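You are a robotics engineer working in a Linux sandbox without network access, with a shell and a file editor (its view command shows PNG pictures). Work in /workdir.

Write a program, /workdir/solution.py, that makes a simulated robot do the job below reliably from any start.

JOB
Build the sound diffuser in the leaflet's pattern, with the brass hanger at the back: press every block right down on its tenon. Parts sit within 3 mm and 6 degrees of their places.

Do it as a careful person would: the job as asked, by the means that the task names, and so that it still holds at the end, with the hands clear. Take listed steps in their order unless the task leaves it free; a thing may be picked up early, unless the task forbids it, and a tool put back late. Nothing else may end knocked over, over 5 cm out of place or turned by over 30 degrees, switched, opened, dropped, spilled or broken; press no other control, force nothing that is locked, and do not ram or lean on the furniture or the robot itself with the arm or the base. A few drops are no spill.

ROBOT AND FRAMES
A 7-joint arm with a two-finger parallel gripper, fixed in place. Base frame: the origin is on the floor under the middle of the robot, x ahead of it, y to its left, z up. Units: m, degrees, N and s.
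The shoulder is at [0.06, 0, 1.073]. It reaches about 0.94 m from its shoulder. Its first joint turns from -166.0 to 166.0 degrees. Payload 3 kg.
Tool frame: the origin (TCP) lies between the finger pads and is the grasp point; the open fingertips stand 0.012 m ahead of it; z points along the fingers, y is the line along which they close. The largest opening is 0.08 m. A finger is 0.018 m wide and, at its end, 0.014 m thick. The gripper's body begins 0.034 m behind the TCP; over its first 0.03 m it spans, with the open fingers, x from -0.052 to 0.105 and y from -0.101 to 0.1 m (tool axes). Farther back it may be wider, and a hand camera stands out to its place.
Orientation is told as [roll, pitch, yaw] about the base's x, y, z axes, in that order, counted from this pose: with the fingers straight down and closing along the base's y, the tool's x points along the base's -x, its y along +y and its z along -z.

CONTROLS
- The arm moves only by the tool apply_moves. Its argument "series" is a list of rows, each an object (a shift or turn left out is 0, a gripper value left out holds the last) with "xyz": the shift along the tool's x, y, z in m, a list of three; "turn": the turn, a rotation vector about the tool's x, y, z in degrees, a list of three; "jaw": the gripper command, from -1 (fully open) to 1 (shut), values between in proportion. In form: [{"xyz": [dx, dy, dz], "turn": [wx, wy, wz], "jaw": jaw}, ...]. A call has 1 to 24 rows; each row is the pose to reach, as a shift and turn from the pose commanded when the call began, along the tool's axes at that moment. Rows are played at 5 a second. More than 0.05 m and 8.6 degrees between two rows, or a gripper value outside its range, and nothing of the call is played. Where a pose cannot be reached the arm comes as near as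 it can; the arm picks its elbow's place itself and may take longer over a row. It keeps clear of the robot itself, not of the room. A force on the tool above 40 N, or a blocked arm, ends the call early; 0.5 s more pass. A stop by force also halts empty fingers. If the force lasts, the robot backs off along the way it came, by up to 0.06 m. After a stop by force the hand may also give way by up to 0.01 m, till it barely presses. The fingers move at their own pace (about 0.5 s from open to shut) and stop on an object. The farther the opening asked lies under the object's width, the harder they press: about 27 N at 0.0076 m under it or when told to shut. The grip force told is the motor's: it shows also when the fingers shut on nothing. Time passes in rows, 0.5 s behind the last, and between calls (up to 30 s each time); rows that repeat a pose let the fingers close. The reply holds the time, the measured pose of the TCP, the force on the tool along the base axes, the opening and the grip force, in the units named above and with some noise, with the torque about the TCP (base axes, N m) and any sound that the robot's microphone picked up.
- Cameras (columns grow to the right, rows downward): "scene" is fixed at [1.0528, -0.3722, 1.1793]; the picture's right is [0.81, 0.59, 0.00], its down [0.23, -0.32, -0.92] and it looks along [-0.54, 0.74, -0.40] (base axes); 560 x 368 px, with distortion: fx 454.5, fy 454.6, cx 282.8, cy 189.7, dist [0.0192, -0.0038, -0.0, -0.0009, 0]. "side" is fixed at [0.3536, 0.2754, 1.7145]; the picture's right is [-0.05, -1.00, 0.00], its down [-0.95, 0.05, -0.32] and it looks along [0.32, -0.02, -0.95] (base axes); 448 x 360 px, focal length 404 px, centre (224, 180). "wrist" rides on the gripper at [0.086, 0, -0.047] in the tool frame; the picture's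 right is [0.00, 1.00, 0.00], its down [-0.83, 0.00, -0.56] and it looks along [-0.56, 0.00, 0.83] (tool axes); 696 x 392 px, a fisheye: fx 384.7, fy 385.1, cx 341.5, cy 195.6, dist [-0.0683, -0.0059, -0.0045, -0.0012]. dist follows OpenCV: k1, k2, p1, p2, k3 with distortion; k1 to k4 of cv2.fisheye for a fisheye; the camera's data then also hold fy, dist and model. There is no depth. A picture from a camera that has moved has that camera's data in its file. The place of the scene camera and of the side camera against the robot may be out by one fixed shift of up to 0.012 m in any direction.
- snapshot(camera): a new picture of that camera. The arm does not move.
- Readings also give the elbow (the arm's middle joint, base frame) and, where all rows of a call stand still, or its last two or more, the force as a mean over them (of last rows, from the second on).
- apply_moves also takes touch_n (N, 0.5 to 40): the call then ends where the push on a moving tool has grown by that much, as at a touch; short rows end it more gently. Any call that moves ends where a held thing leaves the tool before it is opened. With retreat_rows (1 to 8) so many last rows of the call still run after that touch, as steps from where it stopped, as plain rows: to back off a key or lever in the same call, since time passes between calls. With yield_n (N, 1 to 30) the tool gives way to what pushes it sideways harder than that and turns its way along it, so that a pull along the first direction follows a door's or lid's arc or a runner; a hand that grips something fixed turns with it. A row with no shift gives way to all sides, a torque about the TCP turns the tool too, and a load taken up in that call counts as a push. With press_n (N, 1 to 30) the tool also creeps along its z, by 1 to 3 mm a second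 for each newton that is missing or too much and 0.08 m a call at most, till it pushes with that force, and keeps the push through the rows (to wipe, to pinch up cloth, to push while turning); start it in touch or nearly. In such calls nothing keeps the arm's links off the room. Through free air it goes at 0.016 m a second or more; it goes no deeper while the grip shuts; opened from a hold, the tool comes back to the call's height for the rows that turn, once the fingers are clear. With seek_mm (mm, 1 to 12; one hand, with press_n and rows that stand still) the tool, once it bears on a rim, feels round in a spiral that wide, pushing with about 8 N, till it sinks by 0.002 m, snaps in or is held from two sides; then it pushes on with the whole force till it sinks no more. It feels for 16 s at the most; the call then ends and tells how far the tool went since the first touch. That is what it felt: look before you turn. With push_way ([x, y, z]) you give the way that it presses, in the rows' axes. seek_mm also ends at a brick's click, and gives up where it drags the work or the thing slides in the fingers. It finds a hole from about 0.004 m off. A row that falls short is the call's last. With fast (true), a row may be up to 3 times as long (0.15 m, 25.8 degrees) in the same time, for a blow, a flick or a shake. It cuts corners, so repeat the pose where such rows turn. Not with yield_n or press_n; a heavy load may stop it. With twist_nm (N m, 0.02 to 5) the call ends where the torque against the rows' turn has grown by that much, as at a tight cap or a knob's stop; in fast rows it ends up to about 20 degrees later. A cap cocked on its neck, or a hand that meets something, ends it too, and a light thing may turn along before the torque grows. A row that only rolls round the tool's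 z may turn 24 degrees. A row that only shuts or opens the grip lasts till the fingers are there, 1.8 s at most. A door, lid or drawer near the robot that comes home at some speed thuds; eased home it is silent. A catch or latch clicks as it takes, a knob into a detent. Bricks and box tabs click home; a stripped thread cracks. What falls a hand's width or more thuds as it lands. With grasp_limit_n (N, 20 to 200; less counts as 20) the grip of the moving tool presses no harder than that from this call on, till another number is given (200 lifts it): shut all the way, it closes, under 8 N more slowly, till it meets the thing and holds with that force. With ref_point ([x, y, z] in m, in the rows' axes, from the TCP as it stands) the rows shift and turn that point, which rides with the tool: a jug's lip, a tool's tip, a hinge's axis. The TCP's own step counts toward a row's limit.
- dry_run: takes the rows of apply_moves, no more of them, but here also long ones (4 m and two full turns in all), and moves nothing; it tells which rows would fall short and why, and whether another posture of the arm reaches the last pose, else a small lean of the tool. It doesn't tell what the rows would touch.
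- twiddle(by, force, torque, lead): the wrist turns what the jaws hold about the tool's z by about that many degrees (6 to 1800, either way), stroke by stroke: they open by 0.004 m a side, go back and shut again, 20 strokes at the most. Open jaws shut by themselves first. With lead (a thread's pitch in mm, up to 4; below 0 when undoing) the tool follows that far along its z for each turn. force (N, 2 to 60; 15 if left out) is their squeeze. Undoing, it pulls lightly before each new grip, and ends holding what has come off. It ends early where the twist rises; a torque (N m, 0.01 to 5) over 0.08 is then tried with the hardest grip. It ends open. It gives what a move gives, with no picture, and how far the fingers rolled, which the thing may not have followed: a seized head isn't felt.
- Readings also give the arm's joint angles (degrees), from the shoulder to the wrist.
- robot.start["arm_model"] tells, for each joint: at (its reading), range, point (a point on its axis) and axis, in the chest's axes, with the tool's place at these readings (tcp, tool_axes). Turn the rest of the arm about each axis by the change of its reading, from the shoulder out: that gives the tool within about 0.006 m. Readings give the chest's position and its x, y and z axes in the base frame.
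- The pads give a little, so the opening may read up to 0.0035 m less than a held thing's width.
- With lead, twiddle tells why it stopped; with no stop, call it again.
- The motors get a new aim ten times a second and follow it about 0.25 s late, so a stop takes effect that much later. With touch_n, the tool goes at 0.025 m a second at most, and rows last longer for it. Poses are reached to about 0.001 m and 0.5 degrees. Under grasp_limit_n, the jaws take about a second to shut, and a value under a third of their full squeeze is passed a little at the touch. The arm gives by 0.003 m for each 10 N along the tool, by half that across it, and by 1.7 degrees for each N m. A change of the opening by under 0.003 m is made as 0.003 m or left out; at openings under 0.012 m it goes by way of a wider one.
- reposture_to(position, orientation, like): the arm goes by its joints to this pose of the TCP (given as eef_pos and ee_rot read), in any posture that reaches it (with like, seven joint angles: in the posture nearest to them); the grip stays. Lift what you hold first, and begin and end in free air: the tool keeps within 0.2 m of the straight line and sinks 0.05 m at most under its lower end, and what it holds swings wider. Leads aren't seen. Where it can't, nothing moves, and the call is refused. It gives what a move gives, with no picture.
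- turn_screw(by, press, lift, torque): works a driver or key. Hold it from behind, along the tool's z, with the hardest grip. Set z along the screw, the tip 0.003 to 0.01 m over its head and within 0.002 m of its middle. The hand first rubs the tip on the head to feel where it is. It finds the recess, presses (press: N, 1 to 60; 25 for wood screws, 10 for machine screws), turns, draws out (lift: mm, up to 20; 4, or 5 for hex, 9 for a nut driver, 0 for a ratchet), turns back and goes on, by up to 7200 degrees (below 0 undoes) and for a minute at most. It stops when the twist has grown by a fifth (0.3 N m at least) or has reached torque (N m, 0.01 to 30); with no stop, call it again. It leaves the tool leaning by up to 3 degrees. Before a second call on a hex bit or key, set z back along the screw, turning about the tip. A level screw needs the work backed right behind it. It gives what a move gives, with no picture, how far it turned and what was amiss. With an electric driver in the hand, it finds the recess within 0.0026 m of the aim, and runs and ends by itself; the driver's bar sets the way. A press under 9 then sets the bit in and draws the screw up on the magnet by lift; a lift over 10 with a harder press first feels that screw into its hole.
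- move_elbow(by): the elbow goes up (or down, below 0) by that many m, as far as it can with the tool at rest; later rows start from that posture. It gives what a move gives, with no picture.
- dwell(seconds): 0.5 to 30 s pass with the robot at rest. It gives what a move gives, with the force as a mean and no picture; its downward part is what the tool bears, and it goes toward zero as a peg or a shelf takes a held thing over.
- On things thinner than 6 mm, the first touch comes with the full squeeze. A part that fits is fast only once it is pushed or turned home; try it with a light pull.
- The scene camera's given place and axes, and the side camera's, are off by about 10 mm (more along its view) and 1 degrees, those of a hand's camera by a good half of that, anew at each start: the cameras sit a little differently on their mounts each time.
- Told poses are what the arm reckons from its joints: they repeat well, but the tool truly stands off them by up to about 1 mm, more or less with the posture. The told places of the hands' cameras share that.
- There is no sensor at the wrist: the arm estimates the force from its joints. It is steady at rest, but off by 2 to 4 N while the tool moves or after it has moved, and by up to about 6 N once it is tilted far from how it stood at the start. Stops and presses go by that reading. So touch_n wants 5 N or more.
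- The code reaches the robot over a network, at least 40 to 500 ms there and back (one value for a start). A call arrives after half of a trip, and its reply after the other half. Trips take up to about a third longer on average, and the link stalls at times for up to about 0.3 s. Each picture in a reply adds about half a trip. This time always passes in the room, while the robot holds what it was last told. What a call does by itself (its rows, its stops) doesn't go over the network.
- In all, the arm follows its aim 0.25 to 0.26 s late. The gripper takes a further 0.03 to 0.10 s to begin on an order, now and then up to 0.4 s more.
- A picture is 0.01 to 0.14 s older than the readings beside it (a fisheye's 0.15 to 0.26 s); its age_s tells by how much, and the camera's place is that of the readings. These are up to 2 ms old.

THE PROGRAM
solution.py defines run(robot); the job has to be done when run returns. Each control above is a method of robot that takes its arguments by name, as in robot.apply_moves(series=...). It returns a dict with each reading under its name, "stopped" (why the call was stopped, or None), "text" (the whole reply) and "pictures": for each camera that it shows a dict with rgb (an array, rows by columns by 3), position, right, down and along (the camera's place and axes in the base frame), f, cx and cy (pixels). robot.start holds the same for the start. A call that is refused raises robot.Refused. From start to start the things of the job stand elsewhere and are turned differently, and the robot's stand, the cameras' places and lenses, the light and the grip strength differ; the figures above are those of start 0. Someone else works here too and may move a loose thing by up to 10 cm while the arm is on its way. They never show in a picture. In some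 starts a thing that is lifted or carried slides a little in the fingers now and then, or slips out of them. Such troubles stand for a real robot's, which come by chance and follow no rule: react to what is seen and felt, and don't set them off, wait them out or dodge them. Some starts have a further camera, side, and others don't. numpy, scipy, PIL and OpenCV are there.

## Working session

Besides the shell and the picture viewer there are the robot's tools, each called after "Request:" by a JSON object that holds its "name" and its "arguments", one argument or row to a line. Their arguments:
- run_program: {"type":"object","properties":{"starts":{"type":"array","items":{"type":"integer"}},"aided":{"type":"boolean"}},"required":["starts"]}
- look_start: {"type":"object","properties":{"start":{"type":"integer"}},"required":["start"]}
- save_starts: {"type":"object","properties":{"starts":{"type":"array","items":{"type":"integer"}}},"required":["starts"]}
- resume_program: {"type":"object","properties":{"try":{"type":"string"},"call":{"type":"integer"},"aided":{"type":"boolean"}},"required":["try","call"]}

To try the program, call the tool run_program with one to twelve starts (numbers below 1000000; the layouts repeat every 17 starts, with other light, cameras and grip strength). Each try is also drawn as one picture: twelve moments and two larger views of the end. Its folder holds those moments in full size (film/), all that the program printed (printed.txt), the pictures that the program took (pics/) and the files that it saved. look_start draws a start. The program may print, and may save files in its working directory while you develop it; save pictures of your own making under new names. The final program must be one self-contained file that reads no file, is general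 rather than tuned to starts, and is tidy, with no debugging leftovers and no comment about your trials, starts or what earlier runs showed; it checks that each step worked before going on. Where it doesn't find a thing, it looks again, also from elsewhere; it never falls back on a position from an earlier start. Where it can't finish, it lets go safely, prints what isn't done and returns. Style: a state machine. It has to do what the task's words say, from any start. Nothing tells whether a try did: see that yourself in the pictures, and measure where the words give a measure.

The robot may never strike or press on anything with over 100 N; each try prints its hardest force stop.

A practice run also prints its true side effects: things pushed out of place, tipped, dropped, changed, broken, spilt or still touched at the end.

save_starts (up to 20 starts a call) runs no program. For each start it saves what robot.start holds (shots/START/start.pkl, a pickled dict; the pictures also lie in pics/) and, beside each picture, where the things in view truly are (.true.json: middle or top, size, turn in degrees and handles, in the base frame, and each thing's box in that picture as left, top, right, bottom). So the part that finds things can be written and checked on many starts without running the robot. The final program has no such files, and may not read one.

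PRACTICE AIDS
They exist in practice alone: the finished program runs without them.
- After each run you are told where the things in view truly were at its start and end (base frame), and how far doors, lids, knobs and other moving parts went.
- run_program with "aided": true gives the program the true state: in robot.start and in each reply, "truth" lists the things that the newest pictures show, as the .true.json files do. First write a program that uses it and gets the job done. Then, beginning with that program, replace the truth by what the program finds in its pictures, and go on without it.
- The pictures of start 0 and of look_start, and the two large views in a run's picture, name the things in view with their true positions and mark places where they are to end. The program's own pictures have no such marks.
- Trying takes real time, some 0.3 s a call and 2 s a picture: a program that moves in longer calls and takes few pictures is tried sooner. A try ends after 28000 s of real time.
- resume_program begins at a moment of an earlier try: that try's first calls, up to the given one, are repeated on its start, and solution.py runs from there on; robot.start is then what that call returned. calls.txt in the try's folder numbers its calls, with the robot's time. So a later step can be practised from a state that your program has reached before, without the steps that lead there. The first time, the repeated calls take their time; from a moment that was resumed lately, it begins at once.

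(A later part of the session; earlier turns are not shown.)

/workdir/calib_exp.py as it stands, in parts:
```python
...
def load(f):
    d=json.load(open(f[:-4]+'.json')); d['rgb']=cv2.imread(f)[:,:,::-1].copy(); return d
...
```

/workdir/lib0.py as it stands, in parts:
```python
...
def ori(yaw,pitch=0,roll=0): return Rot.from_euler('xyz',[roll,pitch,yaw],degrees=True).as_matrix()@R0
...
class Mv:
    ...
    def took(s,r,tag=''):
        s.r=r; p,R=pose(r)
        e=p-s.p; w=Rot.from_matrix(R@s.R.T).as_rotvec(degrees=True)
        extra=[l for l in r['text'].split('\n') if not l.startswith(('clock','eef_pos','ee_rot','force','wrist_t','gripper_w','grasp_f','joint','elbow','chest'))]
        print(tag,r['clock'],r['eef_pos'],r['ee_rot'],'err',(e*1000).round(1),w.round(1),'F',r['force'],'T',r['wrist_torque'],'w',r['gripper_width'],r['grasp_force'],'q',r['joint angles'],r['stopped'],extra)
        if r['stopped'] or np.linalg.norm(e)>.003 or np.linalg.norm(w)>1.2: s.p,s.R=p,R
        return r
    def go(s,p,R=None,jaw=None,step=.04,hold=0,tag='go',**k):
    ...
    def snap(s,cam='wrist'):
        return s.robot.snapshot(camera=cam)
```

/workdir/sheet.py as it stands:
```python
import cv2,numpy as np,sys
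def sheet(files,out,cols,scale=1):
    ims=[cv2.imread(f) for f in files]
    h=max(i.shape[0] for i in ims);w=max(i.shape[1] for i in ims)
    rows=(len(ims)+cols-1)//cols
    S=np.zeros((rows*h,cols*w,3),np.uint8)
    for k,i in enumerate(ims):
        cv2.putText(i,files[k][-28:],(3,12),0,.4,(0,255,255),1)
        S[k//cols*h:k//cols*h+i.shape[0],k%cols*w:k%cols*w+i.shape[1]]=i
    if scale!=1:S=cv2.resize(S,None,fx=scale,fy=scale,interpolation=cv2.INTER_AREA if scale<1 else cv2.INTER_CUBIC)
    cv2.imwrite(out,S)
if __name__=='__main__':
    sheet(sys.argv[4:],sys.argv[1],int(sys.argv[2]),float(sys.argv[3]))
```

```bash
cd /workdir; cat > pp.py <<'E'
import sys,re
for l in open(sys.argv[1]):
    l=re.sub(r" q \[[^\]]*\]","",l); l=re.sub(r"'stops so far[^']*',? ?","",l); l=re.sub(r"the commanded pose now lies[^\]]*","",l); l=re.sub(r"'mean force[^']*',? ?","",l); l=l.replace(' None','').replace('[]','').replace(', ',' ')
    print(re.sub(' +',' ',l.strip())[:int(sys.argv[2]) if len(sys.argv)>2 else 230])
E
python3 pp.py runs/004_start0/printed.txt | head -78
```

```text
go 2.2 [0.5002 0.2002 0.9995] [0.1 0.0 45.1] err [ 0.2 0.2 -0.5] [0.1 0.1 0.1] F [-1.9 -0.7 0.5] T [-0.01 -0.2 -0.09] w 0.08 0.1
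===== (0.771 0.211) 0.03 (0 0) 0
go 4.8 [0.7705 0.2109 0.8999] [-0.2 0.1 47.0] err [-0.5 -0.1 -0.1] [-0.2 -0.1 0. ] F [-1.7 -0.5 0.9] T [-0.12 -0.17 -0.09] w 0.0659 0.0
go 6.5 [0.771 0.2108 0.8027] [-0.1 0.9 47.0] err [ 0. -0.2 33.7] [-0.7 0.5 0. ] F [-1.2 -0.6 0.7] T [-0.15 -0.11 -0.09] w 0.0659 0.1 stopped in row 6: the force on the tool passed its limit at 40 N (the readings are from after the
grip 8.1 [0.7709 0.2106 0.8035] [-0.2 0.5 47.0] err [-0.1 -0.2 0.8] [ 0.2 -0.3 0. ] F [-2.2 -0.9 0.9] T [-0.04 -0.02 -0.06] w 0.0 21.9
go 9.4 [0.7702 0.2104 0.9001] [-0.3 0.2 47.0] err [-0.8 -0.6 0.1] [ 0.4 -0.6 0. ] F [-1.2 -0.4 -0.7] T [-0.09 -0.02 -0.1] w 0.0 20.9
go 11.2 [0.6206 0.3951 0.9005] [-0.2 -0.7 44.9] err [-0.8 -1.4 0.5] [ 0.4 -0.6 -0.1] F [-0.7 -0.8 0.2] T [0.03 -0.01 0.0] w 0.0 21.1
pre 0.7870 12.8 [0.6212 0.3962 0.8055] [0.0 -0.6 45.1] err [-0.2 -0.3 0.5] [ 0.4 -0.4 0.1] F [-1.7 -0.3 1.3] T [0.0 0.03 -0.08] w 0.0 21.0
touch 15.4 [0.6218 0.3966 0.7941] [0.2 -0.6 45.1] err [0.4 0.1 9.1] [ 0.6 -0.3 0.1] F [-2.1 -1.5 2.2] T [0.14 -0.12 -0.06] w 0.0 21.1 stopped in row 10: the force on the tool changed by as much as was asked; ]
press10 17.2 [0.6218 0.3966 0.7927] [1.0 -0.8 45.0] err [ 0. 0. -1.4] [ 0.7 0.4 -0.1] F [-2.6 -1.4 10.2] T [0.43 0.35 -0.13] w 0.0 21.2
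press15 19.0 [0.6218 0.3967 0.7927] [1.0 -0.7 45.0] err [ 0. 0.1 -1.4] [ 0.6 0.5 -0.1] F [-4.0 -2.8 14.4] T [0.4 0.42 -0.13] w 0.0 21.3
press20 20.8 [0.6218 0.3967 0.7927] [1.0 -0.7 45.0] err [ 0. 0.1 -1.4] [ 0.6 0.5 -0.1] F [-6.2 -4.5 20.0] T [0.39 0.48 -0.14] w 0.0 21.6
press25 22.6 [0.6219 0.3967 0.7926] [1.0 -0.7 45.0] err [ 0.1 0.1 -1.5] [ 0.6 0.5 -0.1] F [-8.5 -6.1 25.9] T [0.33 0.56 -0.13] w 0.0 20.6
press30 24.4 [0.6219 0.3967 0.7926] [1.0 -0.7 45.0] err [ 0.1 0.1 -1.5] [ 0.6 0.5 -0.1] F [-10.0 -7.2 29.5] T [0.31 0.59 -0.16] w 0.0 21.2
open 26.8 [0.6226 0.3963 0.7928] [1.1 -0.4 44.8] err [ 0.8 -0.3 -1.3] [ 0.5 0.8 -0.3] F [-3.4 1.3 0.3] T [-0.2 -0.08 -0.05] w 0.0506 0.0
go 28.0 [0.6213 0.3964 0.8834] [0.1 -0.4 44.9] err [ -0.5 -0.2 -16.6] [-0.2 0.1 -0.2] F [-1.6 -1.0 -0.4] T [0.04 -0.19 -0.01] w 0.0508 0.0
===== (0.593 0.503) 0.055 (0.001 0) 0
go 29.9 [0.5924 0.5033 0.8997] [0.1 -0.2 47.1] err [-0.6 0.3 -0.3] [ 0.2 -0.1 0.1] F [-0.7 -0.3 1.1] T [-0.03 -0.03 -0.03] w 0.0659 0.0
go 31.5 [0.5947 0.5027 0.8199] [0.5 -0.3 47.2] err [ 1.7 -0.3 25.9] [0.6 0.2 0.2] F [-1.3 -1.3 2.2] T [-0.13 0.05 -0.14] w 0.0659 0.1 stopped in row 5: the force on the tool passed its limit at 40 N (the readings are from after th
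grip 33.1 [0.5948 0.5029 0.8196] [0.1 -0.2 47.2] err [ 0.1 0.2 -0.3] [-0.3 -0.2 -0. ] F [-1.7 0.9 0.5] T [-0.18 -0.1 0.06] w 0.0 19.0
go 34.4 [0.593 0.5037 0.9245] [0.1 -0.1 47.2] err [ 0. 0.7 -0.5] [-0.4 -0.2 -0. ] F [-0.9 0.5 0.8] T [-0.07 0.0 -0.13] w 0.0 18.2
go 35.8 [0.6896 0.3969 0.9252] [-0.2 -0.1 45.0] err [-0.3 1.1 0.2] [-0.1 -0.2 -0. ] F [-2.1 -0.3 0.6] T [-0.03 -0.27 0.01] w 0.0 18.5
pre 0.8120 37.4 [0.6899 0.3955 0.8307] [-0.4 -0.1 44.9] err [-0. -0.3 0.7] [-0.2 -0.4 -0.1] F [-1.0 0.6 0.1] T [-0.22 -0.2 0.06] w 0.0 18.6
touch 40.3 [0.6904 0.3956 0.8104] [-0.4 -0.1 44.9] err [ 0.5 -0.2 0.4] [-0.2 -0.4 -0.1] F [-0.9 -0.8 2.2] T [0.07 0.01 -0.02] w 0.0 19.1
press10 42.1 [0.6905 0.3956 0.795] [-0.4 -0.1 44.9] err [ 0.6 -0.2 -15. ] [-0.2 -0.4 -0.1] F [-2.1 -0.8 2.1] T [0.1 -0.15 -0.02] w 0.0 18.8
press15 43.9 [0.6905 0.3955 0.7928] [-0.3 -0.1 44.9] err [ 0. -0.1 -2.2] [0.1 0.1 0. ] F [-7.3 -3.3 14.4] T [-0.06 -0.04 0.01] w 0.0 18.9
press20 45.6 [0.6906 0.3955 0.7928] [-0.3 -0.1 44.9] err [ 0.1 -0.1 -2.2] [0.1 0.1 0. ] F [-9.6 -4.9 19.4] T [-0.07 0.01 0.03] w 0.0 18.9
press25 47.4 [0.6906 0.3955 0.7928] [-0.3 -0.2 44.9] err [ 0.1 -0.1 -2.2] [ 0.1 -0. 0. ] F [-11.9 -6.5 24.6] T [-0.11 0.06 0.01] w 0.0 18.3
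press30 49.2 [0.6907 0.3956 0.7928] [-0.3 -0.2 44.9] err [ 0.2 0. -2.2] [ 0.1 -0. 0. ] F [-14.4 -8.0 29.9] T [-0.14 0.1 0.03] w 0.0 18.0
open 51.6 [0.6911 0.3958 0.7931] [-0.3 0.0 44.9] err [ 0.6 0.2 -1.9] [0. 0.1 0. ] F [-1.1 0.5 0.7] T [-0.04 -0.01 0.15] w 0.0512 0.0
go 53.0 [0.6905 0.3958 0.8813] [-0.3 0.0 44.9] err [ 0. 0.2 -18.7] [0. 0.1 0. ] F [-2.1 0.1 1.2] T [-0.09 -0.2 0.0] w 0.0512 0.1
===== (0.37 0.5) 0.055 (0 0.002) 0
go 55.9 [0.3698 0.5004 0.9002] [-0.1 0.0 45.6] err [-0.2 0.4 0.2] [-0.1 -0.1 -0.4] F [-1.4 0.7 0.3] T [-0.02 -0.08 -0.19] w 0.0661 0.1
go 57.6 [0.3705 0.5014 0.8102] [-0.3 0.0 45.6] err [ 0.5 1.4 16.2] [-0.2 -0.2 -0.4] F [-2.4 -0.7 2.5] T [-0.05 -0.28 -0.06] w 0.0661 0.1 stopped in row 5: the force on the tool passed its limit at 40 N (the readings are from after
grip 59.2 [0.3702 0.5017 0.8102] [-0.4 0.0 45.6] err [-0.3 0.3 0. ] [-0.1 -0.1 0. ] F [-1.3 -1.1 0.7] T [0.02 -0.15 -0.02] w 0.0 21.2
go 60.5 [0.3694 0.4997 0.9249] [-0.3 0.0 45.6] err [-0.6 -0.3 -0.1] [0. 0. 0.] F [-1.8 -0.4 1.3] T [0.08 0.0 0.01] w 0.0 21.8
go 62.9 [0.6569 0.296 0.9239] [0.1 0.3 45.1] err [ 0.2 -0.1 -1.1] [-0.1 0.3 0.1] F [-2.0 0.4 1.7] T [-0.18 -0.17 0.0] w 0.0 20.6
pre 0.8120 64.5 [0.6562 0.296 0.8291] [-0.1 0.3 45.0] err [-0.5 -0.1 -0.9] [-0.3 0.1 0. ] F [-1.1 -0.7 2.1] T [-0.04 -0.07 -0.05] w 0.0 21.0
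touch 67.4 [0.6564 0.2964 0.8086] [-0.1 0.3 45.0] err [-0.3 0.3 -1.4] [-0.3 0.1 0. ] F [-1.7 0.1 1.9] T [-0.11 -0.15 0.08] w 0.0 21.4
press10 69.2 [0.6561 0.2964 0.7928] [0.0 0.2 45.1] err [ -0.6 0.3 -17.2] [-0.1 0.1 0.1] F [-5.9 -0.8 9.0] T [-0.12 -0.16 0.01] w 0.0 21.1
press15 71.0 [0.6561 0.2964 0.7927] [-0.1 0.1 45.1] err [ 0. 0. -0.1] [ 0. -0.1 0. ] F [-8.6 -2.1 14.9] T [-0.11 -0.16 0.01] w 0.0 21.0
press20 72.8 [0.6562 0.2964 0.7927] [-0.1 0.1 45.1] err [ 0.1 0. -0.1] [ 0. -0.1 0. ] F [-11.1 -3.5 20.6] T [-0.14 -0.1 0.02] w 0.0 20.9
press25 74.5 [0.6562 0.2965 0.7927] [-0.1 0.1 45.1] err [ 0.1 0.1 -0.1] [ 0. -0.1 0. ] F [-12.9 -4.2 24.8] T [-0.17 -0.07 0.01] w 0.0 21.0
press30 76.3 [0.6563 0.2965 0.7927] [-0.1 0.1 45.1] err [ 0.2 0.1 -0.1] [ 0. -0.1 0. ] F [-15.2 -5.6 30.5] T [-0.2 -0.01 0.01] w 0.0 21.2
open 79.2 [0.6569 0.2973 0.7927] [-0.1 0.2 45.0] err [ 0.8 0.9 -0.1] [-0.1 -0.1 -0.1] F [-2.5 -0.8 2.0] T [-0.06 -0.2 -0.01] w 0.0512 0.1
go 80.4 [0.6561 0.2957 0.886] [0.0 0.2 45.0] err [ 0. -0.7 -14. ] [-0. -0. -0.1] F [-0.9 0.6 -1.2] T [-0.23 -0.01 -0.04] w 0.0512 0.1
===== (0.537 0.446) 0.08 (0.003 0) 0 5
go 82.5 [0.5375 0.4462 0.9006] [0.1 0.1 45.0] err [0.5 0.2 0.6] [ 0. 0.1 -0. ] F [0.5 0.0 1.7] T [0.08 0.08 -0.08] w 0.0661 0.0
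go 84.0 [0.5372 0.4465 0.82] [0.0 -0.1 45.0] err [0.2 0.5 1. ] [ 0.1 -0.1 -0. ] F [-1.3 -0.8 0.8] T [-0.1 -0.24 0.0] w 0.0661 0.1
grip 85.4 [0.5371 0.4466 0.8199] [0.0 -0.1 45.0] err [0.1 0.6 0.9] [ 0.1 -0.1 -0. ] F [-1.4 -0.2 0.8] T [-0.11 -0.22 -0.1] w 0.0447 27.1
go 87.2 [0.5369 0.4454 0.9509] [0.0 -0.1 45.0] err [-0.1 -0.6 0.9] [ 0.1 -0.1 -0. ] F [-1.9 0.0 -0.6] T [-0.01 -0.09 0.02] w 0.0447 26.8
go 89.0 [0.7255 0.3597 0.9507] [0.0 -0.2 45.0] err [ 0.2 -0.7 0.7] [ 0.1 -0.1 0. ] F [-1.2 -1.3 -0.3] T [-0.03 0.0 -0.1] w 0.0447 27.2
pre 0.8370 90.6 [0.7254 0.3604 0.8555] [0.0 -0.1 45.0] err [ 0.1 -0. 0.5] [ 0.1 -0.1 0. ] F [-1.2 -0.7 -1.5] T [-0.01 -0.03 0.07] w 0.0447 26.9
touch 92.3 [0.725 0.3612 0.8506] [0.1 -0.1 45.0] err [-0.3 0.8 15.6] [ 0.1 -0. 0. ] F [-1.6 -0.2 0.0] T [-0.03 -0.06 -0.07] w 0.0447 26.7 stopped in row 5: the force on the tool changed by as much as was asked; ]
seek 95.5 [0.7231 0.363 0.8371] [0.3 -0.2 44.8] err [ -1.9 1.8 -13.5] [ 0.2 0.1 -0.2] F [-2.4 1.0 1.3] T [-0.24 -0.35 -0.02] w 0.0447 26.9 stopped in row 4: it sank and bears again or is held from two sides; the commanded pose is 
open 97.0 [0.7238 0.3637 0.8372] [0.8 -0.3 44.8] err [0.7 0.7 0.1] [0.4 0.3 0. ] F [-1.9 -0.7 -0.3] T [0.01 -0.06 0.03] w 0.0508 0.0
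go 98.0 [0.7229 0.3626 0.8993] [0.8 -0.3 44.8] err [-0.2 -0.4 -0.7] [0.4 0.3 0. ] F [-1.3 -0.5 -0.9] T [-0.08 -0.08 0.03] w 0.0508 0.1
===== (0.48 0.39) 0.08 (0 0) 4
go 100.6 [0.4804 0.3888 0.9006] [0.5 -0.1 42.3] err [ 0.4 -1.2 0.6] [0.4 0.3 0.3] F [-0.1 0.4 0.3] T [-0.08 0.06 -0.04] w 0.0657 0.0
go 102.1 [0.4798 0.3898 0.8193] [0.6 -0.1 42.3] err [-0.2 -0.2 0.3] [0.5 0.3 0.3] F [-1.5 0.4 1.1] T [0.05 -0.21 -0.04] w 0.0657 0.0
grip 103.5 [0.4799 0.3896 0.8195] [0.5 -0.1 42.3] err [-0.1 -0.4 0.5] [0.4 0.3 0.3] F [-1.9 0.9 1.5] T [0.01 -0.26 -0.06] w 0.0447 26.8
go 105.0 [0.4803 0.3885 0.9504] [0.5 -0.1 42.2] err [ 0.3 -1.5 0.4] [0.4 0.3 0.2] F [-1.9 -0.9 -0.8] T [0.01 -0.07 0.07] w 0.0447 26.9
go 106.8 [0.6572 0.2263 0.949] [0.4 0.1 49.0] err [ 1.9 -0.5 -1. ] [ 0.2 0.4 -0. ] F [-2.0 -0.1 0.3] T [-0.24 -0.18 -0.08] w 0.0447 26.8
pre 0.8370 108.4 [0.6561 0.2263 0.8542] [0.3 0.0 48.9] err [ 0.8 -0.5 -0.8] [ 0.2 0.2 -0.1] F [-2.0 0.3 0.1] T [-0.19 -0.18 -0.11] w 0.0447 27.1
touch 110.0 [0.656 0.2269 0.8494] [0.3 0.1 48.9] err [ 0.7 0.1 14.4] [ 0.1 0.3 -0.1] F [-1.7 0.0 0.8] T [-0.2 -0.19 -0.02] w 0.0447 27.6 stopped in row 5: the force on the tool changed by as much as was asked; ]
press10 111.8 [0.6561 0.2274 0.8482] [0.4 0.1 48.9] err [ 0.1 0.5 -1.2] [ 0.1 0.1 -0. ] F [-3.8 -0.5 9.8] T [-0.17 -0.04 -0.18] w 0.0447 27.1
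press15 113.6 [0.6577 0.2283 0.8478] [0.6 0.0 48.8] err [ 1.7 1.4 -1.6] [ 0.3 0.2 -0.1] F [-4.5 0.0 13.8] T [-0.07 0.14 -0.16] w 0.0447 27.4
press20 115.4 [0.6581 0.2292 0.8465] [0.6 -0.3 49.0] err [ 2.1 2.3 -2.9] [ 0.5 -0. 0.1] F [-4.2 1.7 18.4] T [-0.07 0.15 -0.24] w 0.0447 26.7
press25 117.2 [0.6592 0.2294 0.8458] [0.4 -0.7 48.9] err [ 1.1 0.2 -0.7] [ 0.2 -0.4 -0.1] F [-2.5 3.5 24.4] T [-0.1 0.21 -0.25] w 0.0447 27.0
press30 119.0 [0.66 0.2306 0.8442] [0.3 -1.0 48.8] err [ 1.9 1.4 -2.3] [ 0.3 -0.7 -0.2] F [-2.3 6.0 28.8] T [-0.21 -0.04 -0.32] w 0.0447 27.0
open 121.0 [0.6602 0.2306 0.8433] [0.3 -1.1 48.7] err [ 0.2 0. -0.9] [ 0.1 -0.1 -0.1] F [-1.0 0.6 1.1] T [-0.17 -0.09 -0.11] w 0.0508 0.0
go 122.0 [0.6563 0.2277 0.8825] [0.5 -0.1 49.2] err [ -3.7 -2.9 -17.5] [-0.5 0.7 0.4] F [-0.5 -0.2 -0.1] T [-0.12 0.13 0.01] w 0.0508 0.1
===== (0.538 0.558) 0.105 (0.0015 0.0015) 0
go 124.9 [0.538 0.558 0.8996] [-0.2 0.1 41.0] err [ 0. 0. -0.4] [-0.2 -0.1 0. ] F [-1.3 -0.7 0.0] T [-0.04 -0.12 -0.09] w 0.0657 0.0
go 126.2 [0.5383 0.558 0.8439] [-0.2 0.1 41.0] err [ 0.3 0. -0.1] [-0.2 -0.1 0. ] F [-1.2 0.5 1.5] T [-0.03 -0.09 -0.06] w 0.0657 0.1
grip 127.6 [0.5384 0.5578 0.8438] [-0.1 0.1 41.0] err [ 0.4 -0.2 -0.2] [-0.1 0. 0. ] F [-1.1 0.0 1.5] T [-0.02 -0.07 -0.03] w 0.0451 26.8
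go 129.1 [0.5384 0.5573 0.9735] [-0.1 0.2 41.0] err [ 0.4 -0.7 -1.5] [-0.2 0.1 0. ] F [-0.9 -0.8 -0.8] T [0.13 0.05 -0.07] w 0.0451 26.3
go 131.1 [0.5896 0.2948 0.975] [-0.3 0.1 44.7] err [0.1 0.1 0. ] [-0.3 -0.1 -0.3] F [-0.7 1.2 0.3] T [-0.16 0.02 -0.2] w 0.0451 26.9
```

View /workdir/runs/004_start0/film.png

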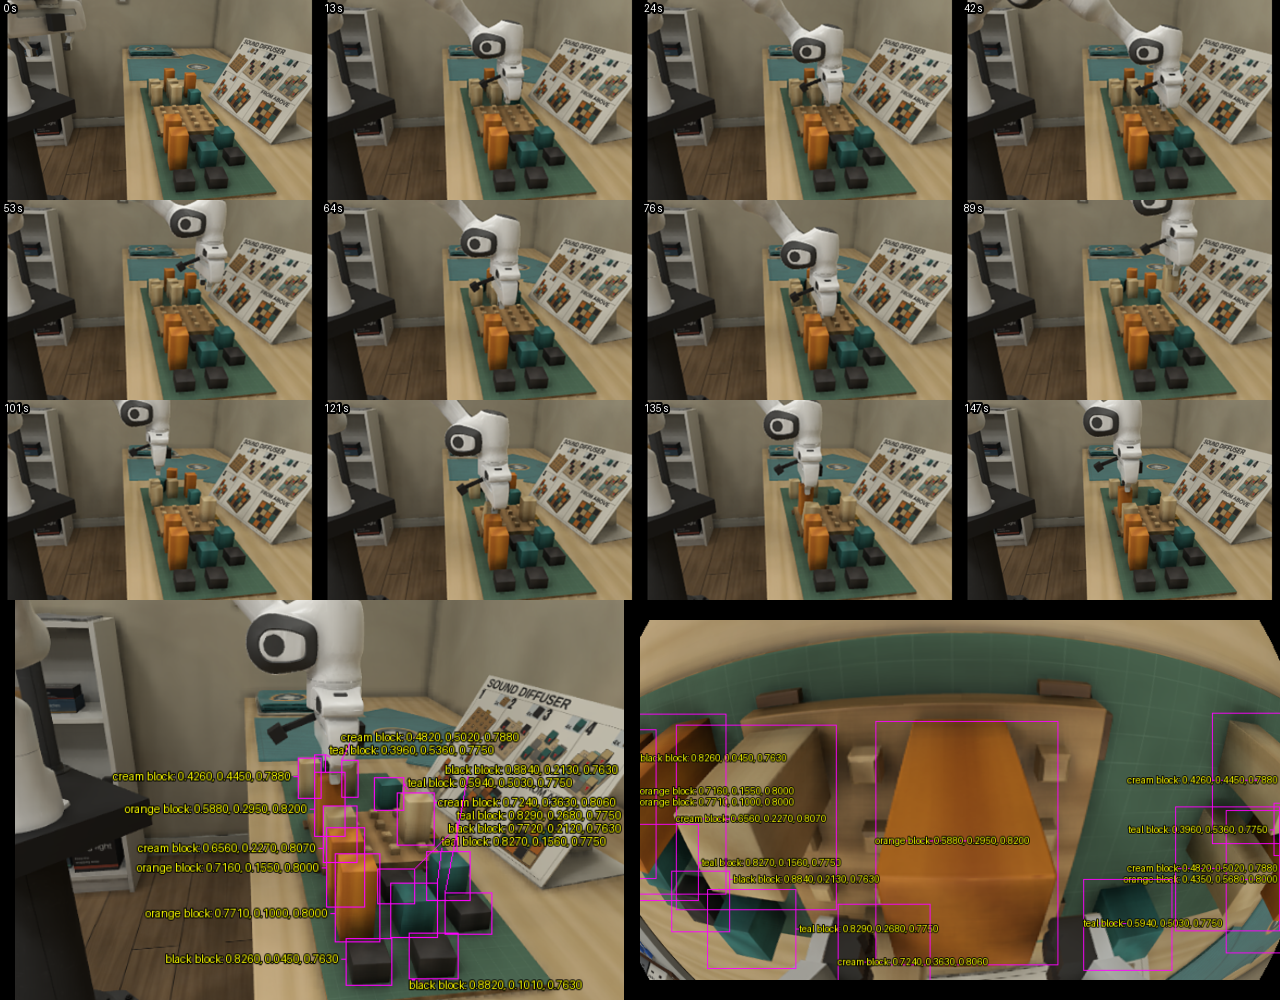

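```bash
cd /workdir; cat > exp.py <<'E'
def run(robot):
    m=Mv(robot)
    c=np.array([0.6553,0.3286,0.766]); b=np.array([1,1,0])/2**.5; a=np.array([1,-1,0])/2**.5
    def J(w): return 1-w/.04
    for y in (-54,-10,36,81,126,170,216):
        m.go([.80,-.05,.95],ori(y),hold=2); m.snap('scene')
    m.go([.6,.1,1.0],ori(130))
    m.go([.5,.2,1.0],ori(45))
    def job(xy,yaw,h,r,col,off,dyaw=0,seek=None,py=45,force=25):
        print('=====',xy,h,off,dyaw,seek,force)
        top=.748+h
        m.go([*xy,.92],ori(yaw),jaw=J(.066),hold=2)
        m.go([*xy,top-.009],hold=1,step=.03)
        r0=m.go(m.p,jaw=1,hold=2,tag='grip'); zs=r0['eef_pos'][2]+.018
        m.go([*xy,.87+h]);
        t=c+a*(col-1.5)*.048+b*(1.5-r)*.048+Z*(h-.009)+a*off[0]+b*off[1]
        m.go([t[0],t[1],.87+h],ori(py+dyaw))
        m.go(t+Z*.018,hold=2,tag='pre %.4f'%zs); m.snap()
        if seek:
            m.go(t+Z*.013,hold=1)
            m.go(m.p,hold=3,press_n=force,seek_mm=seek,tag='seek')
            m.took(robot.dwell(seconds=.5),'dwell')
        else:
            m.go(t+Z*.005,step=.002,hold=1,tag='in')
            for k in range(12):
                r=m.took(robot.apply_moves(series=[{'xyz':[0,0,.0012]}]*2),'down%d'%k); m.p=np.array(r['eef_pos'])
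                if r['force'][2]>33 or r['stopped']: break
        m.snap()
        for k in range(3 if seek else 14):
            r=m.took(robot.apply_moves(series=[{'xyz':[0,0,-.002]}]*2),'up%d'%k); m.p=np.array(r['eef_pos'])
            if r['force'][2]<-12: break
        m.go(m.p,jaw=J(.051),hold=2,tag='open')
        m.go([m.p[0],m.p[1],.93]); m.snap()
    job((.48,.39),42,.08,3,3,(0,0))
    job((.425,.445),48,.08,0,2,(.003,0.003),seek=6)
    job((.537,.446),45,.08,1,1,(0,0),dyaw=4,seek=6,force=30)
    job((.538,.558),41,.105,3,1,(0.0,0.0),seek=4,force=15)
    job((.426,.556),44,.105,0,0,(0.0,0.0),seek=4,force=30)
E
cat lib0.py exp.py > solution.py
```

```text
(no output)
```

Request:
{"name": "run_program", "arguments": {
  "starts": [0],
  "aided": true
}}

```text
start 0: the program ran to its end; ended at 171 s after 122 calls; force stops 0; side effects: none; picture: runs/005_start0/film.png
truly, at the start (base frame, m): orange block middle [0.538, 0.558, 0.8], turned -49.0 degrees; teal block middle [0.827, 0.156, 0.775], turned -44.0 degrees; cream block middle [0.48, 0.39, 0.788], turned -48.0 degrees; black block middle [0.771, 0.211, 0.763], turned -43.0 degrees; black block middle [0.825, 0.045, 0.763], turned -47.0 degrees; cream block middle [0.425, 0.445, 0.788], turned -42.0 degrees; orange block middle [0.426, 0.556, 0.8], turned -46.0 degrees; teal block middle [0.828, 0.268, 0.775], turned -41.0 degrees; cream block middle [0.537, 0.446, 0.788], turned -45.0 degrees; black block middle [0.882, 0.101, 0.763], turned -49.0 degrees; teal block middle [0.37, 0.5, 0.775], turned -44.0 degrees; orange block middle [0.77, 0.1, 0.8], turned -48.0 degrees; teal block middle [0.593, 0.503, 0.775], turned -43.0 degrees; orange block middle [0.715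, 0.155, 0.8], turned -47.0 degrees; black block middle [0.883, 0.213, 0.763], turned -42.0 degrees; cream block middle [0.482, 0.501, 0.788], turned -46.0 degrees
truly, at the end (base frame, m): orange block middle [0.585, 0.293, 0.826], turned -45.0 degrees; teal block middle [0.827, 0.156, 0.775], turned -44.0 degrees; cream block middle [0.653, 0.225, 0.812], turned -45.0 degrees; black block middle [0.772, 0.211, 0.763], turned -43.0 degrees; black block middle [0.825, 0.045, 0.763], turned -47.0 degrees; cream block middle [0.72, 0.361, 0.808], turned -44.0 degrees; orange block middle [0.652, 0.429, 0.82], turned -45.0 degrees; teal block middle [0.828, 0.268, 0.775], turned -41.0 degrees; cream block middle [0.652, 0.361, 0.81], turned -43.0 degrees; black block middle [0.882, 0.101, 0.763], turned -49.0 degrees; teal block middle [0.37, 0.5, 0.775], turned -44.0 degrees; orange block middle [0.77, 0.1, 0.8], turned -48.0 degrees; teal block middle [0.593, 0.503, 0.775], turned -43.0 degrees; orange block middle [0.715, 0.155, 0.8], turned -47.0 degrees; black block middle [0.883, 0.213, 0.763], turned -42.0 degrees; cream block middle [0.482, 0.501, 0.788], turned -46.0 degrees
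02] w 0.0447 27.0 q [20.7, 32.9, 42.9, 96.6, -25.1, 60.7, 27.8] None []
go 151.2 [0.6556, 0.4303, 0.975] [0.2, 0.2, 44.9] err [ 0.3 -0.1  0. ] [ 0.   0.3 -0.1] F [-2.0, -0.4, -0.4] T [0.0, -0.26, 0.03] w 0.0447 27.2 q [11.0, 45.1, 36.5, 74.1, -26.6, 69.5, 3.7] None []
pre 0.8622 152.8 [0.6555, 0.4297, 0.8794] [0.1, 0.2, 44.8] err [ 0.2 -0.7 -0.6] [-0.1  0.2 -0.2] F [-1.1, -0.6, -0.1] T [-0.01, -0.09, 0.01] w 0.0447 26.9 q [11.3, 51.6, 34.5, 77.5, -30.6, 60.4, 5.9] None ['mean force: [-1.1, -0.19, -0.33]']
go 153.9 [0.6551, 0.4298, 0.8775] [0.0, 0.3, 44.8] err [-0.2 -0.6  2.5] [-0.2  0.2 -0.2] F [-1.8, 0.3, 4.5] T [-0.24, -0.15, 0.09] w 0.0447 27.3 q [11.5, 51.9, 34.3, 77.3, -30.7, 60.4, 6.0] None []
seek 163.0 [0.6527, 0.4276, 0.8609] [0.1, -0.9, 45.3] err [ -2.6  -2.8 -14.1] [ 0.7 -0.6  0.3] F [-3.5, -1.9, 2.2] T [-0.07, -0.02, -0.14] w 0.0447 26.7 q [11.3, 51.7, 33.2, 80.2, -30.8, 56.3, 5.9] stopped in row 4: it sank and bears again, or is held from two sides; the commanded pose is now the measured one ['mean force: [-2.03, 0.0, 9.59]', 'the tool went since the first touch: [-0.0029, -0.0025, -0.0164]', 'heard: snap', 'stopped in row 4: it sank and bears again, or is held from two sides; the commanded pose is now the measured one']
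dwell 164.1 [0.6528, 0.4277, 0.8609] [0.1, -0.9, 45.3] err [0.1 0.1 0. ] [0. 0. 0.] F [-3.8, -2.2, 2.9] T [-0.08, -0.05, -0.11] w 0.0447 27.3 q [11.3, 51.7, 33.2, 80.1, -30.8, 56.3, 5.9] None ['mean force: [-3.87, -2.22, 2.96]']
up0 165.2 [0.6527, 0.4276, 0.8609] [0.1, -1.0, 45.3] err [0. 0. 0.] [ 0.1 -0.1  0. ] F [-1.7, -0.2, -3.2] T [-0.07, -0.13, -0.11] w 0.0447 26.9 q [11.2, 51.6, 33.2, 80.3, -30.8, 56.1, 5.9] None []
up1 166.2 [0.6527, 0.4273, 0.8622] [0.3, -1.2, 45.3] err [ 0.  -0.3  1.3] [ 0.4 -0.1  0. ] F [-1.2, -2.4, -7.5] T [0.1, -0.03, -0.07] w 0.0447 26.6 q [11.0, 51.5, 33.4, 80.5, -30.6, 56.0, 5.8] None []
up2 167.2 [0.653, 0.428, 0.8643] [0.5, -1.1, 45.3] err [0.3 0.7 2.1] [0.4 0.1 0. ] F [-1.6, 0.4, -6.9] T [0.04, 0.0, -0.01] w 0.0447 26.3 q [11.0, 51.4, 33.5, 80.3, -30.4, 56.3, 5.6] None []
open 169.5 [0.653, 0.4283, 0.8629] [0.5, -0.8, 45.3] err [ 0.   0.3 -1.4] [0.2 0.4 0. ] F [-1.6, -1.5, 0.3] T [0.18, -0.14, 0.13] w 0.0508 0.0 q [11.2, 51.8, 33.4, 79.8, -30.3, 56.7, 5.6] None ['mean force: [-1.62, -0.3, -0.15]']
go 170.5 [0.6532, 0.4271, 0.9326] [0.0, -0.8, 45.3] err [ 0.2 -0.9  2.6] [-0.1 -0.  -0. ] F [-1.5, 0.2, -1.2] T [-0.08, -0.08, 0.0] w 0.0508 0.0 q [10.5, 46.0, 35.0, 79.0, -27.5, 62.7, 4.3] None []
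```

```bash
cd /workdir; python3 pp.py runs/005_start0/printed.txt 330 | sed -n '10,200p' | grep -v '^go' | sed 's/ T \[[^]]*\]//; s/err \[[^]]*\] \[[^]]*\]//; s/stopped in row 4: it sank and bears again or is held from two sides; the commanded pose is now the measured one/SANK/g'; python3 sheet.py v/a.png 3 1.1 $(ls runs/005_start0/pics/*scene.png | tail -n +2)
```

```text
===== (0.48 0.39) 0.08 (0 0) 0 25
grip 27.8 [0.4806 0.3899 0.8186] [0.0 0.1 42.1]  F [-1.9 -0.4 0.7] w 0.0447 27.3
pre 0.8366 32.5 [0.6552 0.2269 0.8548] [-0.1 0.0 45.1]  F [-1.4 0.8 0.0] w 0.0447 26.4
in 34.8 [0.6553 0.2271 0.8463] [0.1 0.1 45.1]  F [-4.3 -0.3 10.0] w 0.0447 27.1
down0 35.8 [0.6553 0.2273 0.8463] [0.0 0.2 45.1]  F [-4.2 -1.5 12.0] w 0.0447 26.8
down1 36.8 [0.6557 0.2274 0.8461] [0.1 0.1 45.1]  F [-5.2 -0.8 13.7] w 0.0447 27.4
down2 37.8 [0.655 0.2268 0.8383] [0.1 0.0 45.1]  F [-3.3 0.2 1.1] w 0.0447 26.6
down3 38.8 [0.6549 0.227 0.8381] [0.0 -0.1 45.1]  F [-2.9 -0.6 3.4] w 0.0447 26.7
down4 39.8 [0.655 0.227 0.838] [-0.1 -0.1 45.1]  F [-3.1 -1.2 6.0] w 0.0447 26.6
down5 40.8 [0.6551 0.2271 0.838] [-0.1 0.0 45.1]  F [-3.6 -1.5 8.3] w 0.0447 26.6
down6 41.8 [0.6553 0.2271 0.8379] [0.1 0.0 45.1]  F [-5.1 -1.1 10.8] w 0.0447 27.1
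down7 42.7 [0.6557 0.2276 0.8377] [-0.1 0.0 45.1]  F [-4.6 -2.2 12.6] w 0.0447 27.1
down8 43.7 [0.6558 0.2277 0.8376] [-0.1 0.1 45.1]  F [-5.2 -2.8 14.8] w 0.0447 27.1
down9 44.7 [0.6557 0.2276 0.8375] [-0.2 -0.1 45.1]  F [-4.1 -1.3 15.5] w 0.0447 27.7
down10 45.7 [0.655 0.2272 0.8365] [-0.1 -0.3 45.1]  F [-8.6 -1.7 18.8] w 0.0447 27.1 ['heard: snap']
down11 46.7 [0.6551 0.2272 0.8365] [-0.1 -0.3 45.1]  F [-9.1 -2.4 21.2] w 0.0447 27.0
up0 47.8 [0.6552 0.2272 0.8365] [-0.1 -0.3 45.1]  F [-6.1 -2.4 16.4] w 0.0447 26.6
up1 48.8 [0.6553 0.2273 0.8365] [-0.1 -0.3 45.1]  F [-4.7 -1.9 12.3] w 0.0447 27.2
up2 49.8 [0.6553 0.2273 0.8365] [-0.1 -0.3 45.2]  F [-3.0 -1.9 8.3] w 0.0447 27.0
up3 50.8 [0.6553 0.2273 0.8365] [-0.1 -0.3 45.1]  F [-1.7 -1.0 4.1] w 0.0447 26.6
up4 51.8 [0.6553 0.2273 0.8365] [-0.1 -0.3 45.1]  F [-0.7 -0.5 -1.0] w 0.0447 27.3
up5 52.8 [0.6557 0.2271 0.8378] [-0.2 0.1 45.1]  F [-2.3 -0.3 -4.6] w 0.0447 27.7
up6 53.7 [0.6551 0.2271 0.8397] [-0.3 0.5 45.0]  F [-3.1 0.3 -6.0] w 0.0447 26.9
up7 54.7 [0.6554 0.2276 0.8417] [-0.7 0.4 45.0]  F [-1.9 2.2 -7.2] w 0.0447 27.5
up8 55.7 [0.6553 0.2279 0.8426] [-0.7 0.4 45.0]  F [-2.0 3.6 -8.5] w 0.0447 26.7
up9 56.7 [0.6549 0.2286 0.8442] [-0.9 0.3 45.0]  F [0.0 4.5 -10.0] w 0.0447 27.2
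up10 57.7 [0.6552 0.2288 0.8454] [-0.8 0.3 45.0]  F [0.5 5.8 -11.2] w 0.0447 27.1
up11 58.7 [0.6554 0.2266 0.8497] [-0.5 0.4 45.4]  F [-0.9 1.1 -6.4] w 0.0447 27.4
up12 59.7 [0.6555 0.2267 0.852] [-0.5 0.5 45.3]  F [-1.5 0.5 -6.1] w 0.0447 27.1
up13 60.7 [0.6551 0.2269 0.8538] [-0.6 0.5 45.2]  F [-2.1 1.5 -5.6] w 0.0447 26.9
open 62.8 [0.6555 0.2263 0.8531] [-0.3 0.3 45.3]  F [-0.9 0.4 0.6] w 0.0508 0.0
===== (0.425 0.445) 0.08 (0.003 0.003) 0 6 25
grip 69.5 [0.4246 0.4452 0.8192] [0.4 -0.5 47.5]  F [-1.8 -1.1 0.8] w 0.0447 27.3
pre 0.8372 75.0 [0.728 0.3636 0.8539] [0.4 0.1 45.3]  F [-0.9 0.0 0.9] w 0.0447 27.4
seek 85.1 [0.7226 0.362 0.8395] [0.1 0.3 45.6]  F [-2.7 -1.9 2.8] w 0.0447 26.3 SANK ['the tool went since the first touch: [-0.0056 -0.0017 -0.0132]' 'stopped in row
dwell 86.2 [0.7225 0.362 0.8397] [0.1 0.3 45.6]  F [-2.5 -1.6 2.8] w 0.0447 26.5
up0 87.3 [0.7226 0.3622 0.8406] [0.1 0.3 45.6]  F [-1.5 -0.3 0.1] w 0.0447 26.6
up1 88.3 [0.7231 0.3621 0.842] [0.0 0.5 45.6]  F [-3.1 -2.2 -2.1] w 0.0447 26.8
up2 89.3 [0.7229 0.3622 0.8443] [0.1 0.3 45.6]  F [-0.8 -1.7 -1.1] w 0.0447 26.9
open 90.7 [0.7229 0.3622 0.8443] [0.1 0.3 45.6]  F [-0.6 -1.3 -0.7] w 0.0508 0.1
===== (0.537 0.446) 0.08 (0 0) 4 6 30
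grip 97.1 [0.5371 0.4459 0.8188] [0.0 0.0 44.9]  F [-1.7 0.5 -0.1] w 0.0447 26.3
pre 0.8368 101.5 [0.6555 0.3627 0.8544] [-0.2 0.0 48.9]  F [-2.0 -0.5 -0.1] w 0.0447 27.2
seek 109.6 [0.6564 0.3597 0.8482] [1.6 -1.1 49.2]  F [0.5 0.3 0.9] w 0.0447 27.1 SANK ['the tool went since the first touch: [0.0007 -0.0033 -0.0059]' 'stopped in row 
dwell 110.7 [0.6562 0.3597 0.8483] [1.5 -1.2 49.2]  F [0.3 0.1 0.2] w 0.0447 26.6
up0 111.8 [0.6564 0.3596 0.8501] [1.6 -1.0 49.2]  F [-1.0 0.0 -0.1] w 0.0447 27.3
up1 112.8 [0.6564 0.3596 0.8518] [1.6 -1.0 49.2]  F [-1.7 -1.1 -0.7] w 0.0447 27.0
up2 113.8 [0.6564 0.3596 0.8537] [1.6 -1.0 49.2]  F [-1.9 -1.4 -0.4] w 0.0447 26.7
open 115.2 [0.6564 0.3596 0.8538] [1.6 -1.0 49.2]  F [-2.0 -1.2 0.4] w 0.0508 0.7
===== (0.538 0.558) 0.105 (0.0 0.0) 0 4 15
grip 121.3 [0.538 0.5581 0.844] [0.0 0.1 41.0]  F [-0.6 -0.8 0.7] w 0.0447 26.9
pre 0.8620 126.5 [0.5874 0.2949 0.8821] [-0.2 0.3 45.1]  F [-2.5 -0.3 5.5] w 0.0447 26.7
seek 135.7 [0.5881 0.294 0.8688] [-0.4 0.0 45.2]  F [-2.3 -1.0 3.3] w 0.0447 27.0 SANK ['the tool went since the first touch: [-0.0003 -0.0019 -0.0126]' 'stopped in r
dwell 136.8 [0.588 0.2941 0.869] [-0.4 -0.1 45.2]  F [-2.3 -1.2 3.4] w 0.0447 27.1
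up0 138.0 [0.588 0.2941 0.8695] [-0.4 0.0 45.2]  F [-1.3 -0.6 -0.7] w 0.0447 27.1
up1 138.9 [0.588 0.2941 0.8717] [-0.4 0.0 45.2]  F [-1.4 0.3 -1.0] w 0.0447 26.9
up2 139.9 [0.5882 0.2942 0.8742] [-0.4 0.0 45.2]  F [-0.9 -0.1 -1.8] w 0.0447 26.7
open 141.3 [0.5882 0.2943 0.8743] [-0.4 0.0 45.2]  F [-1.1 0.1 -0.6] w 0.0508 0.0
===== (0.426 0.556) 0.105 (0.0 0.0) 0 4 30
grip 147.8 [0.4255 0.5556 0.8442] [-0.1 0.1 43.8]  F [-1.8 0.5 0.1] w 0.0447 27.4
pre 0.8622 152.8 [0.6555 0.4297 0.8794] [0.1 0.2 44.8]  F [-1.1 -0.6 -0.1] w 0.0447 26.9
seek 163.0 [0.6527 0.4276 0.8609] [0.1 -0.9 45.3]  F [-3.5 -1.9 2.2] w 0.0447 26.7 SANK ['the tool went since the first touch: [-0.0029 -0.0025 -0.0164]' 'heard: s
dwell 164.1 [0.6528 0.4277 0.8609] [0.1 -0.9 45.3]  F [-3.8 -2.2 2.9] w 0.0447 27.3
up0 165.2 [0.6527 0.4276 0.8609] [0.1 -1.0 45.3]  F [-1.7 -0.2 -3.2] w 0.0447 26.9
up1 166.2 [0.6527 0.4273 0.8622] [0.3 -1.2 45.3]  F [-1.2 -2.4 -7.5] w 0.0447 26.6
up2 167.2 [0.653 0.428 0.8643] [0.5 -1.1 45.3]  F [-1.6 0.4 -6.9] w 0.0447 26.3
open 169.5 [0.653 0.4283 0.8629] [0.5 -0.8 45.3]  F [-1.6 -1.5 0.3] w 0.0508 0.0
```

View /workdir/v/a.png

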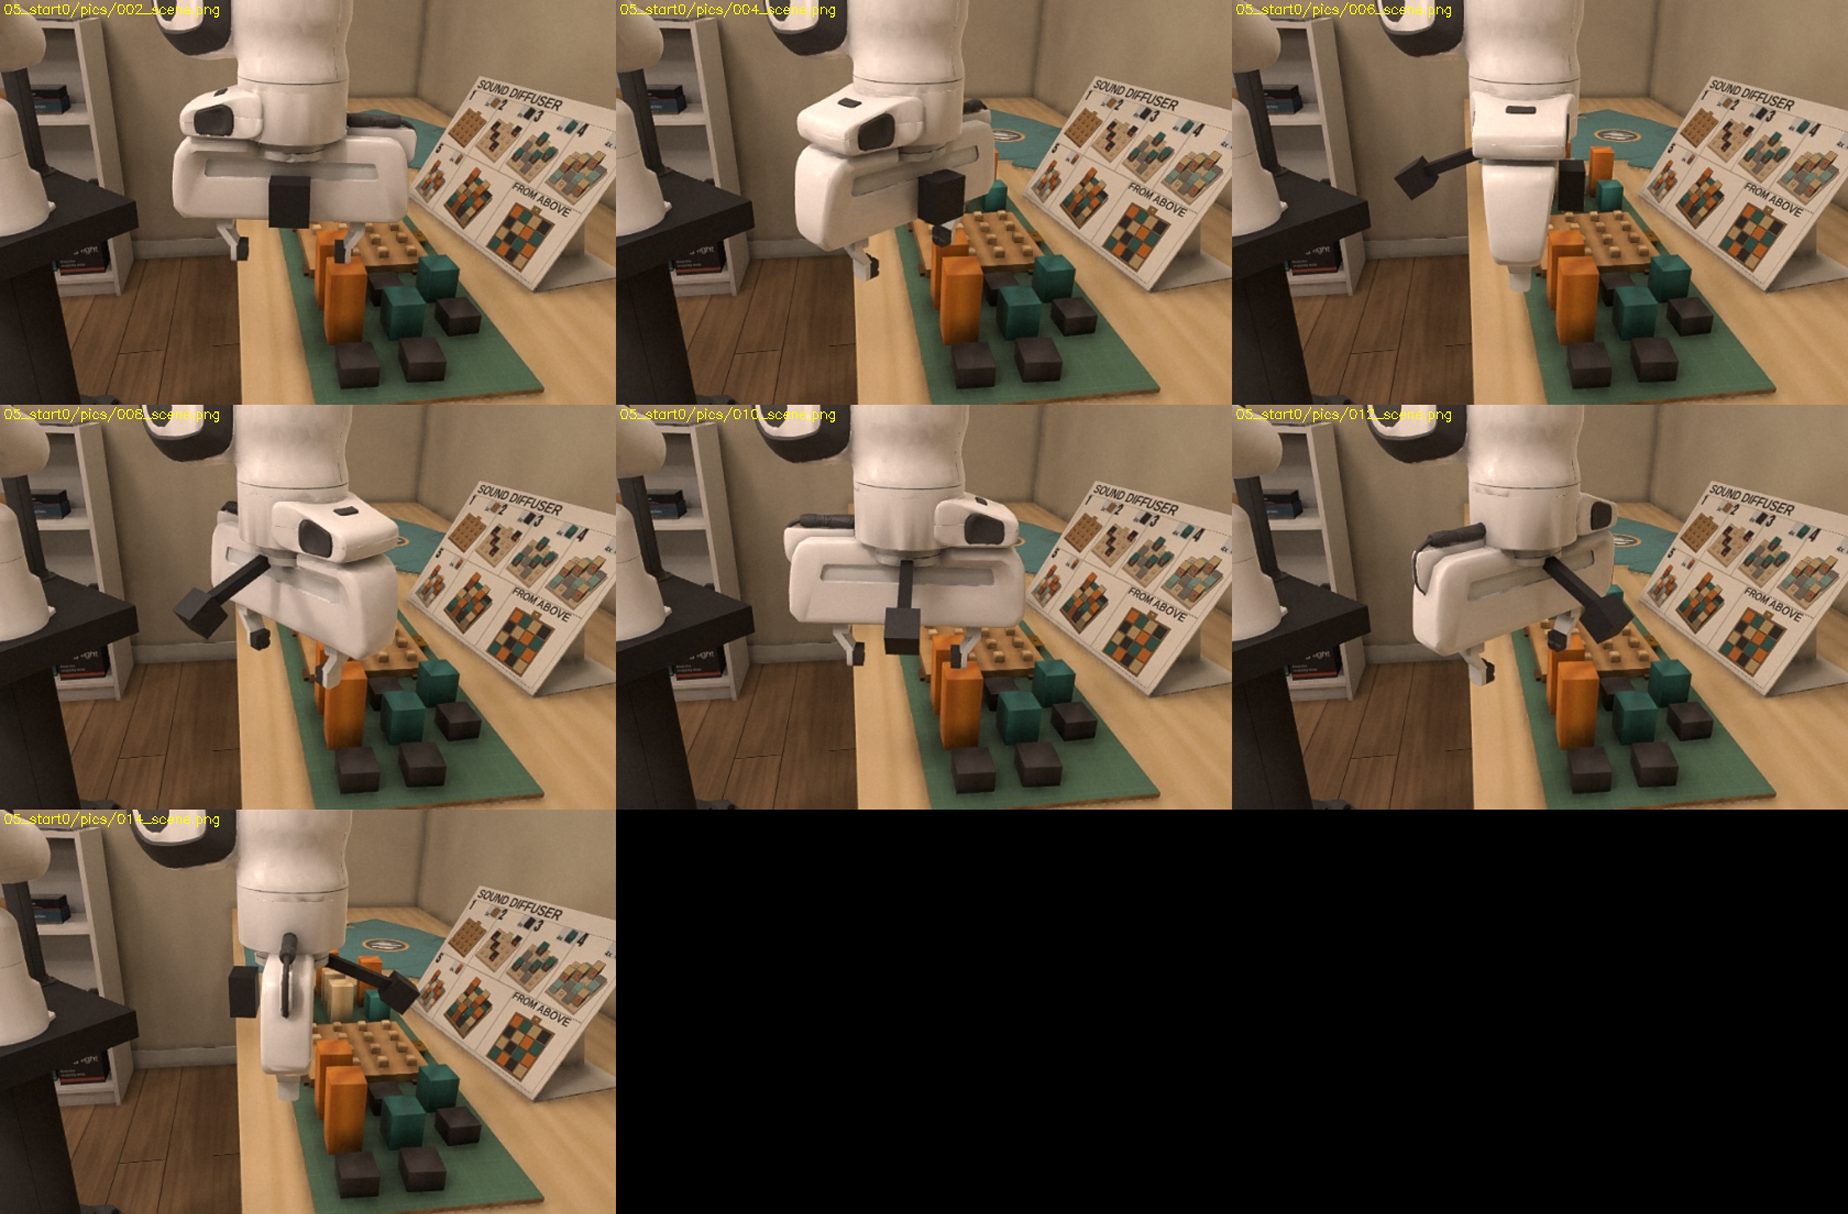

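```bash
cd /workdir
python3 - <<'E'
import cv2,numpy as np,json,glob
from lib0 import *
F=sorted(glob.glob('runs/005_start0/pics/*scene.png'))[1:]
out=[]
boxes=[((-.032,-.102,-.105),(.032,.102,-.034)),((-.052,-.016,-.10),(-.03,.016,-.058)),((.07,-.015,-.08),(.108,.015,-.045)),((-.009,.04,-.012),(.009,.054,.012)),((-.009,-.054,-.012),(.009,-.04,.012))]
for f,y in zip(F,(-54,-10,36,81,126,170,216)):
    if y not in (-54,36,126,216): continue
    d=json.load(open(f[:-4]+'.json'));im=cv2.imread(f)
    R=np.array([d['right'],d['down'],d['along']]);K=np.array([[d['f'],0,d['cx']],[0,d['fy'],d['cy']],[0,0,1]])
    def pr(P): return (cv2.projectPoints((P@ori(y).T+[.8,-.05,.95]-d['position'])@R.T,np.zeros(3),np.zeros(3),K,np.array(d['dist'],float))[0][:,0]+[-1,-6]-[130,60]+.5)*3.2
    big=cv2.resize(im[60:290,130:410],None,fx=3.2,fy=3.2,interpolation=cv2.INTER_CUBIC)
    for lo,hi in boxes:
        C=np.array([[(lo,hi)[i][0],(lo,hi)[j][1],(lo,hi)[k][2]] for i in(0,1) for j in(0,1) for k in(0,1)]);p=pr(C)
        for a in range(8):
            for b in (1,2,4):
                if not a&b: cv2.line(big,tuple(p[a].astype(int)),tuple(p[a|b].astype(int)),(0,255,0),1)
    cv2.circle(big,tuple(pr(np.array([[.086,0,-.047]]))[0].astype(int)),4,(0,0,255),-1)
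    out.append(big)
cv2.imwrite('v/a.png',np.vstack([np.hstack(out[:2]),np.hstack(out[2:])]))
E
python3 sheet.py v/b.png 3 0.9 $(ls runs/005_start0/pics/*wrist.png | sed -n '2p;3p;8p;11p;12p;14p')
```

```text
(no output)
```

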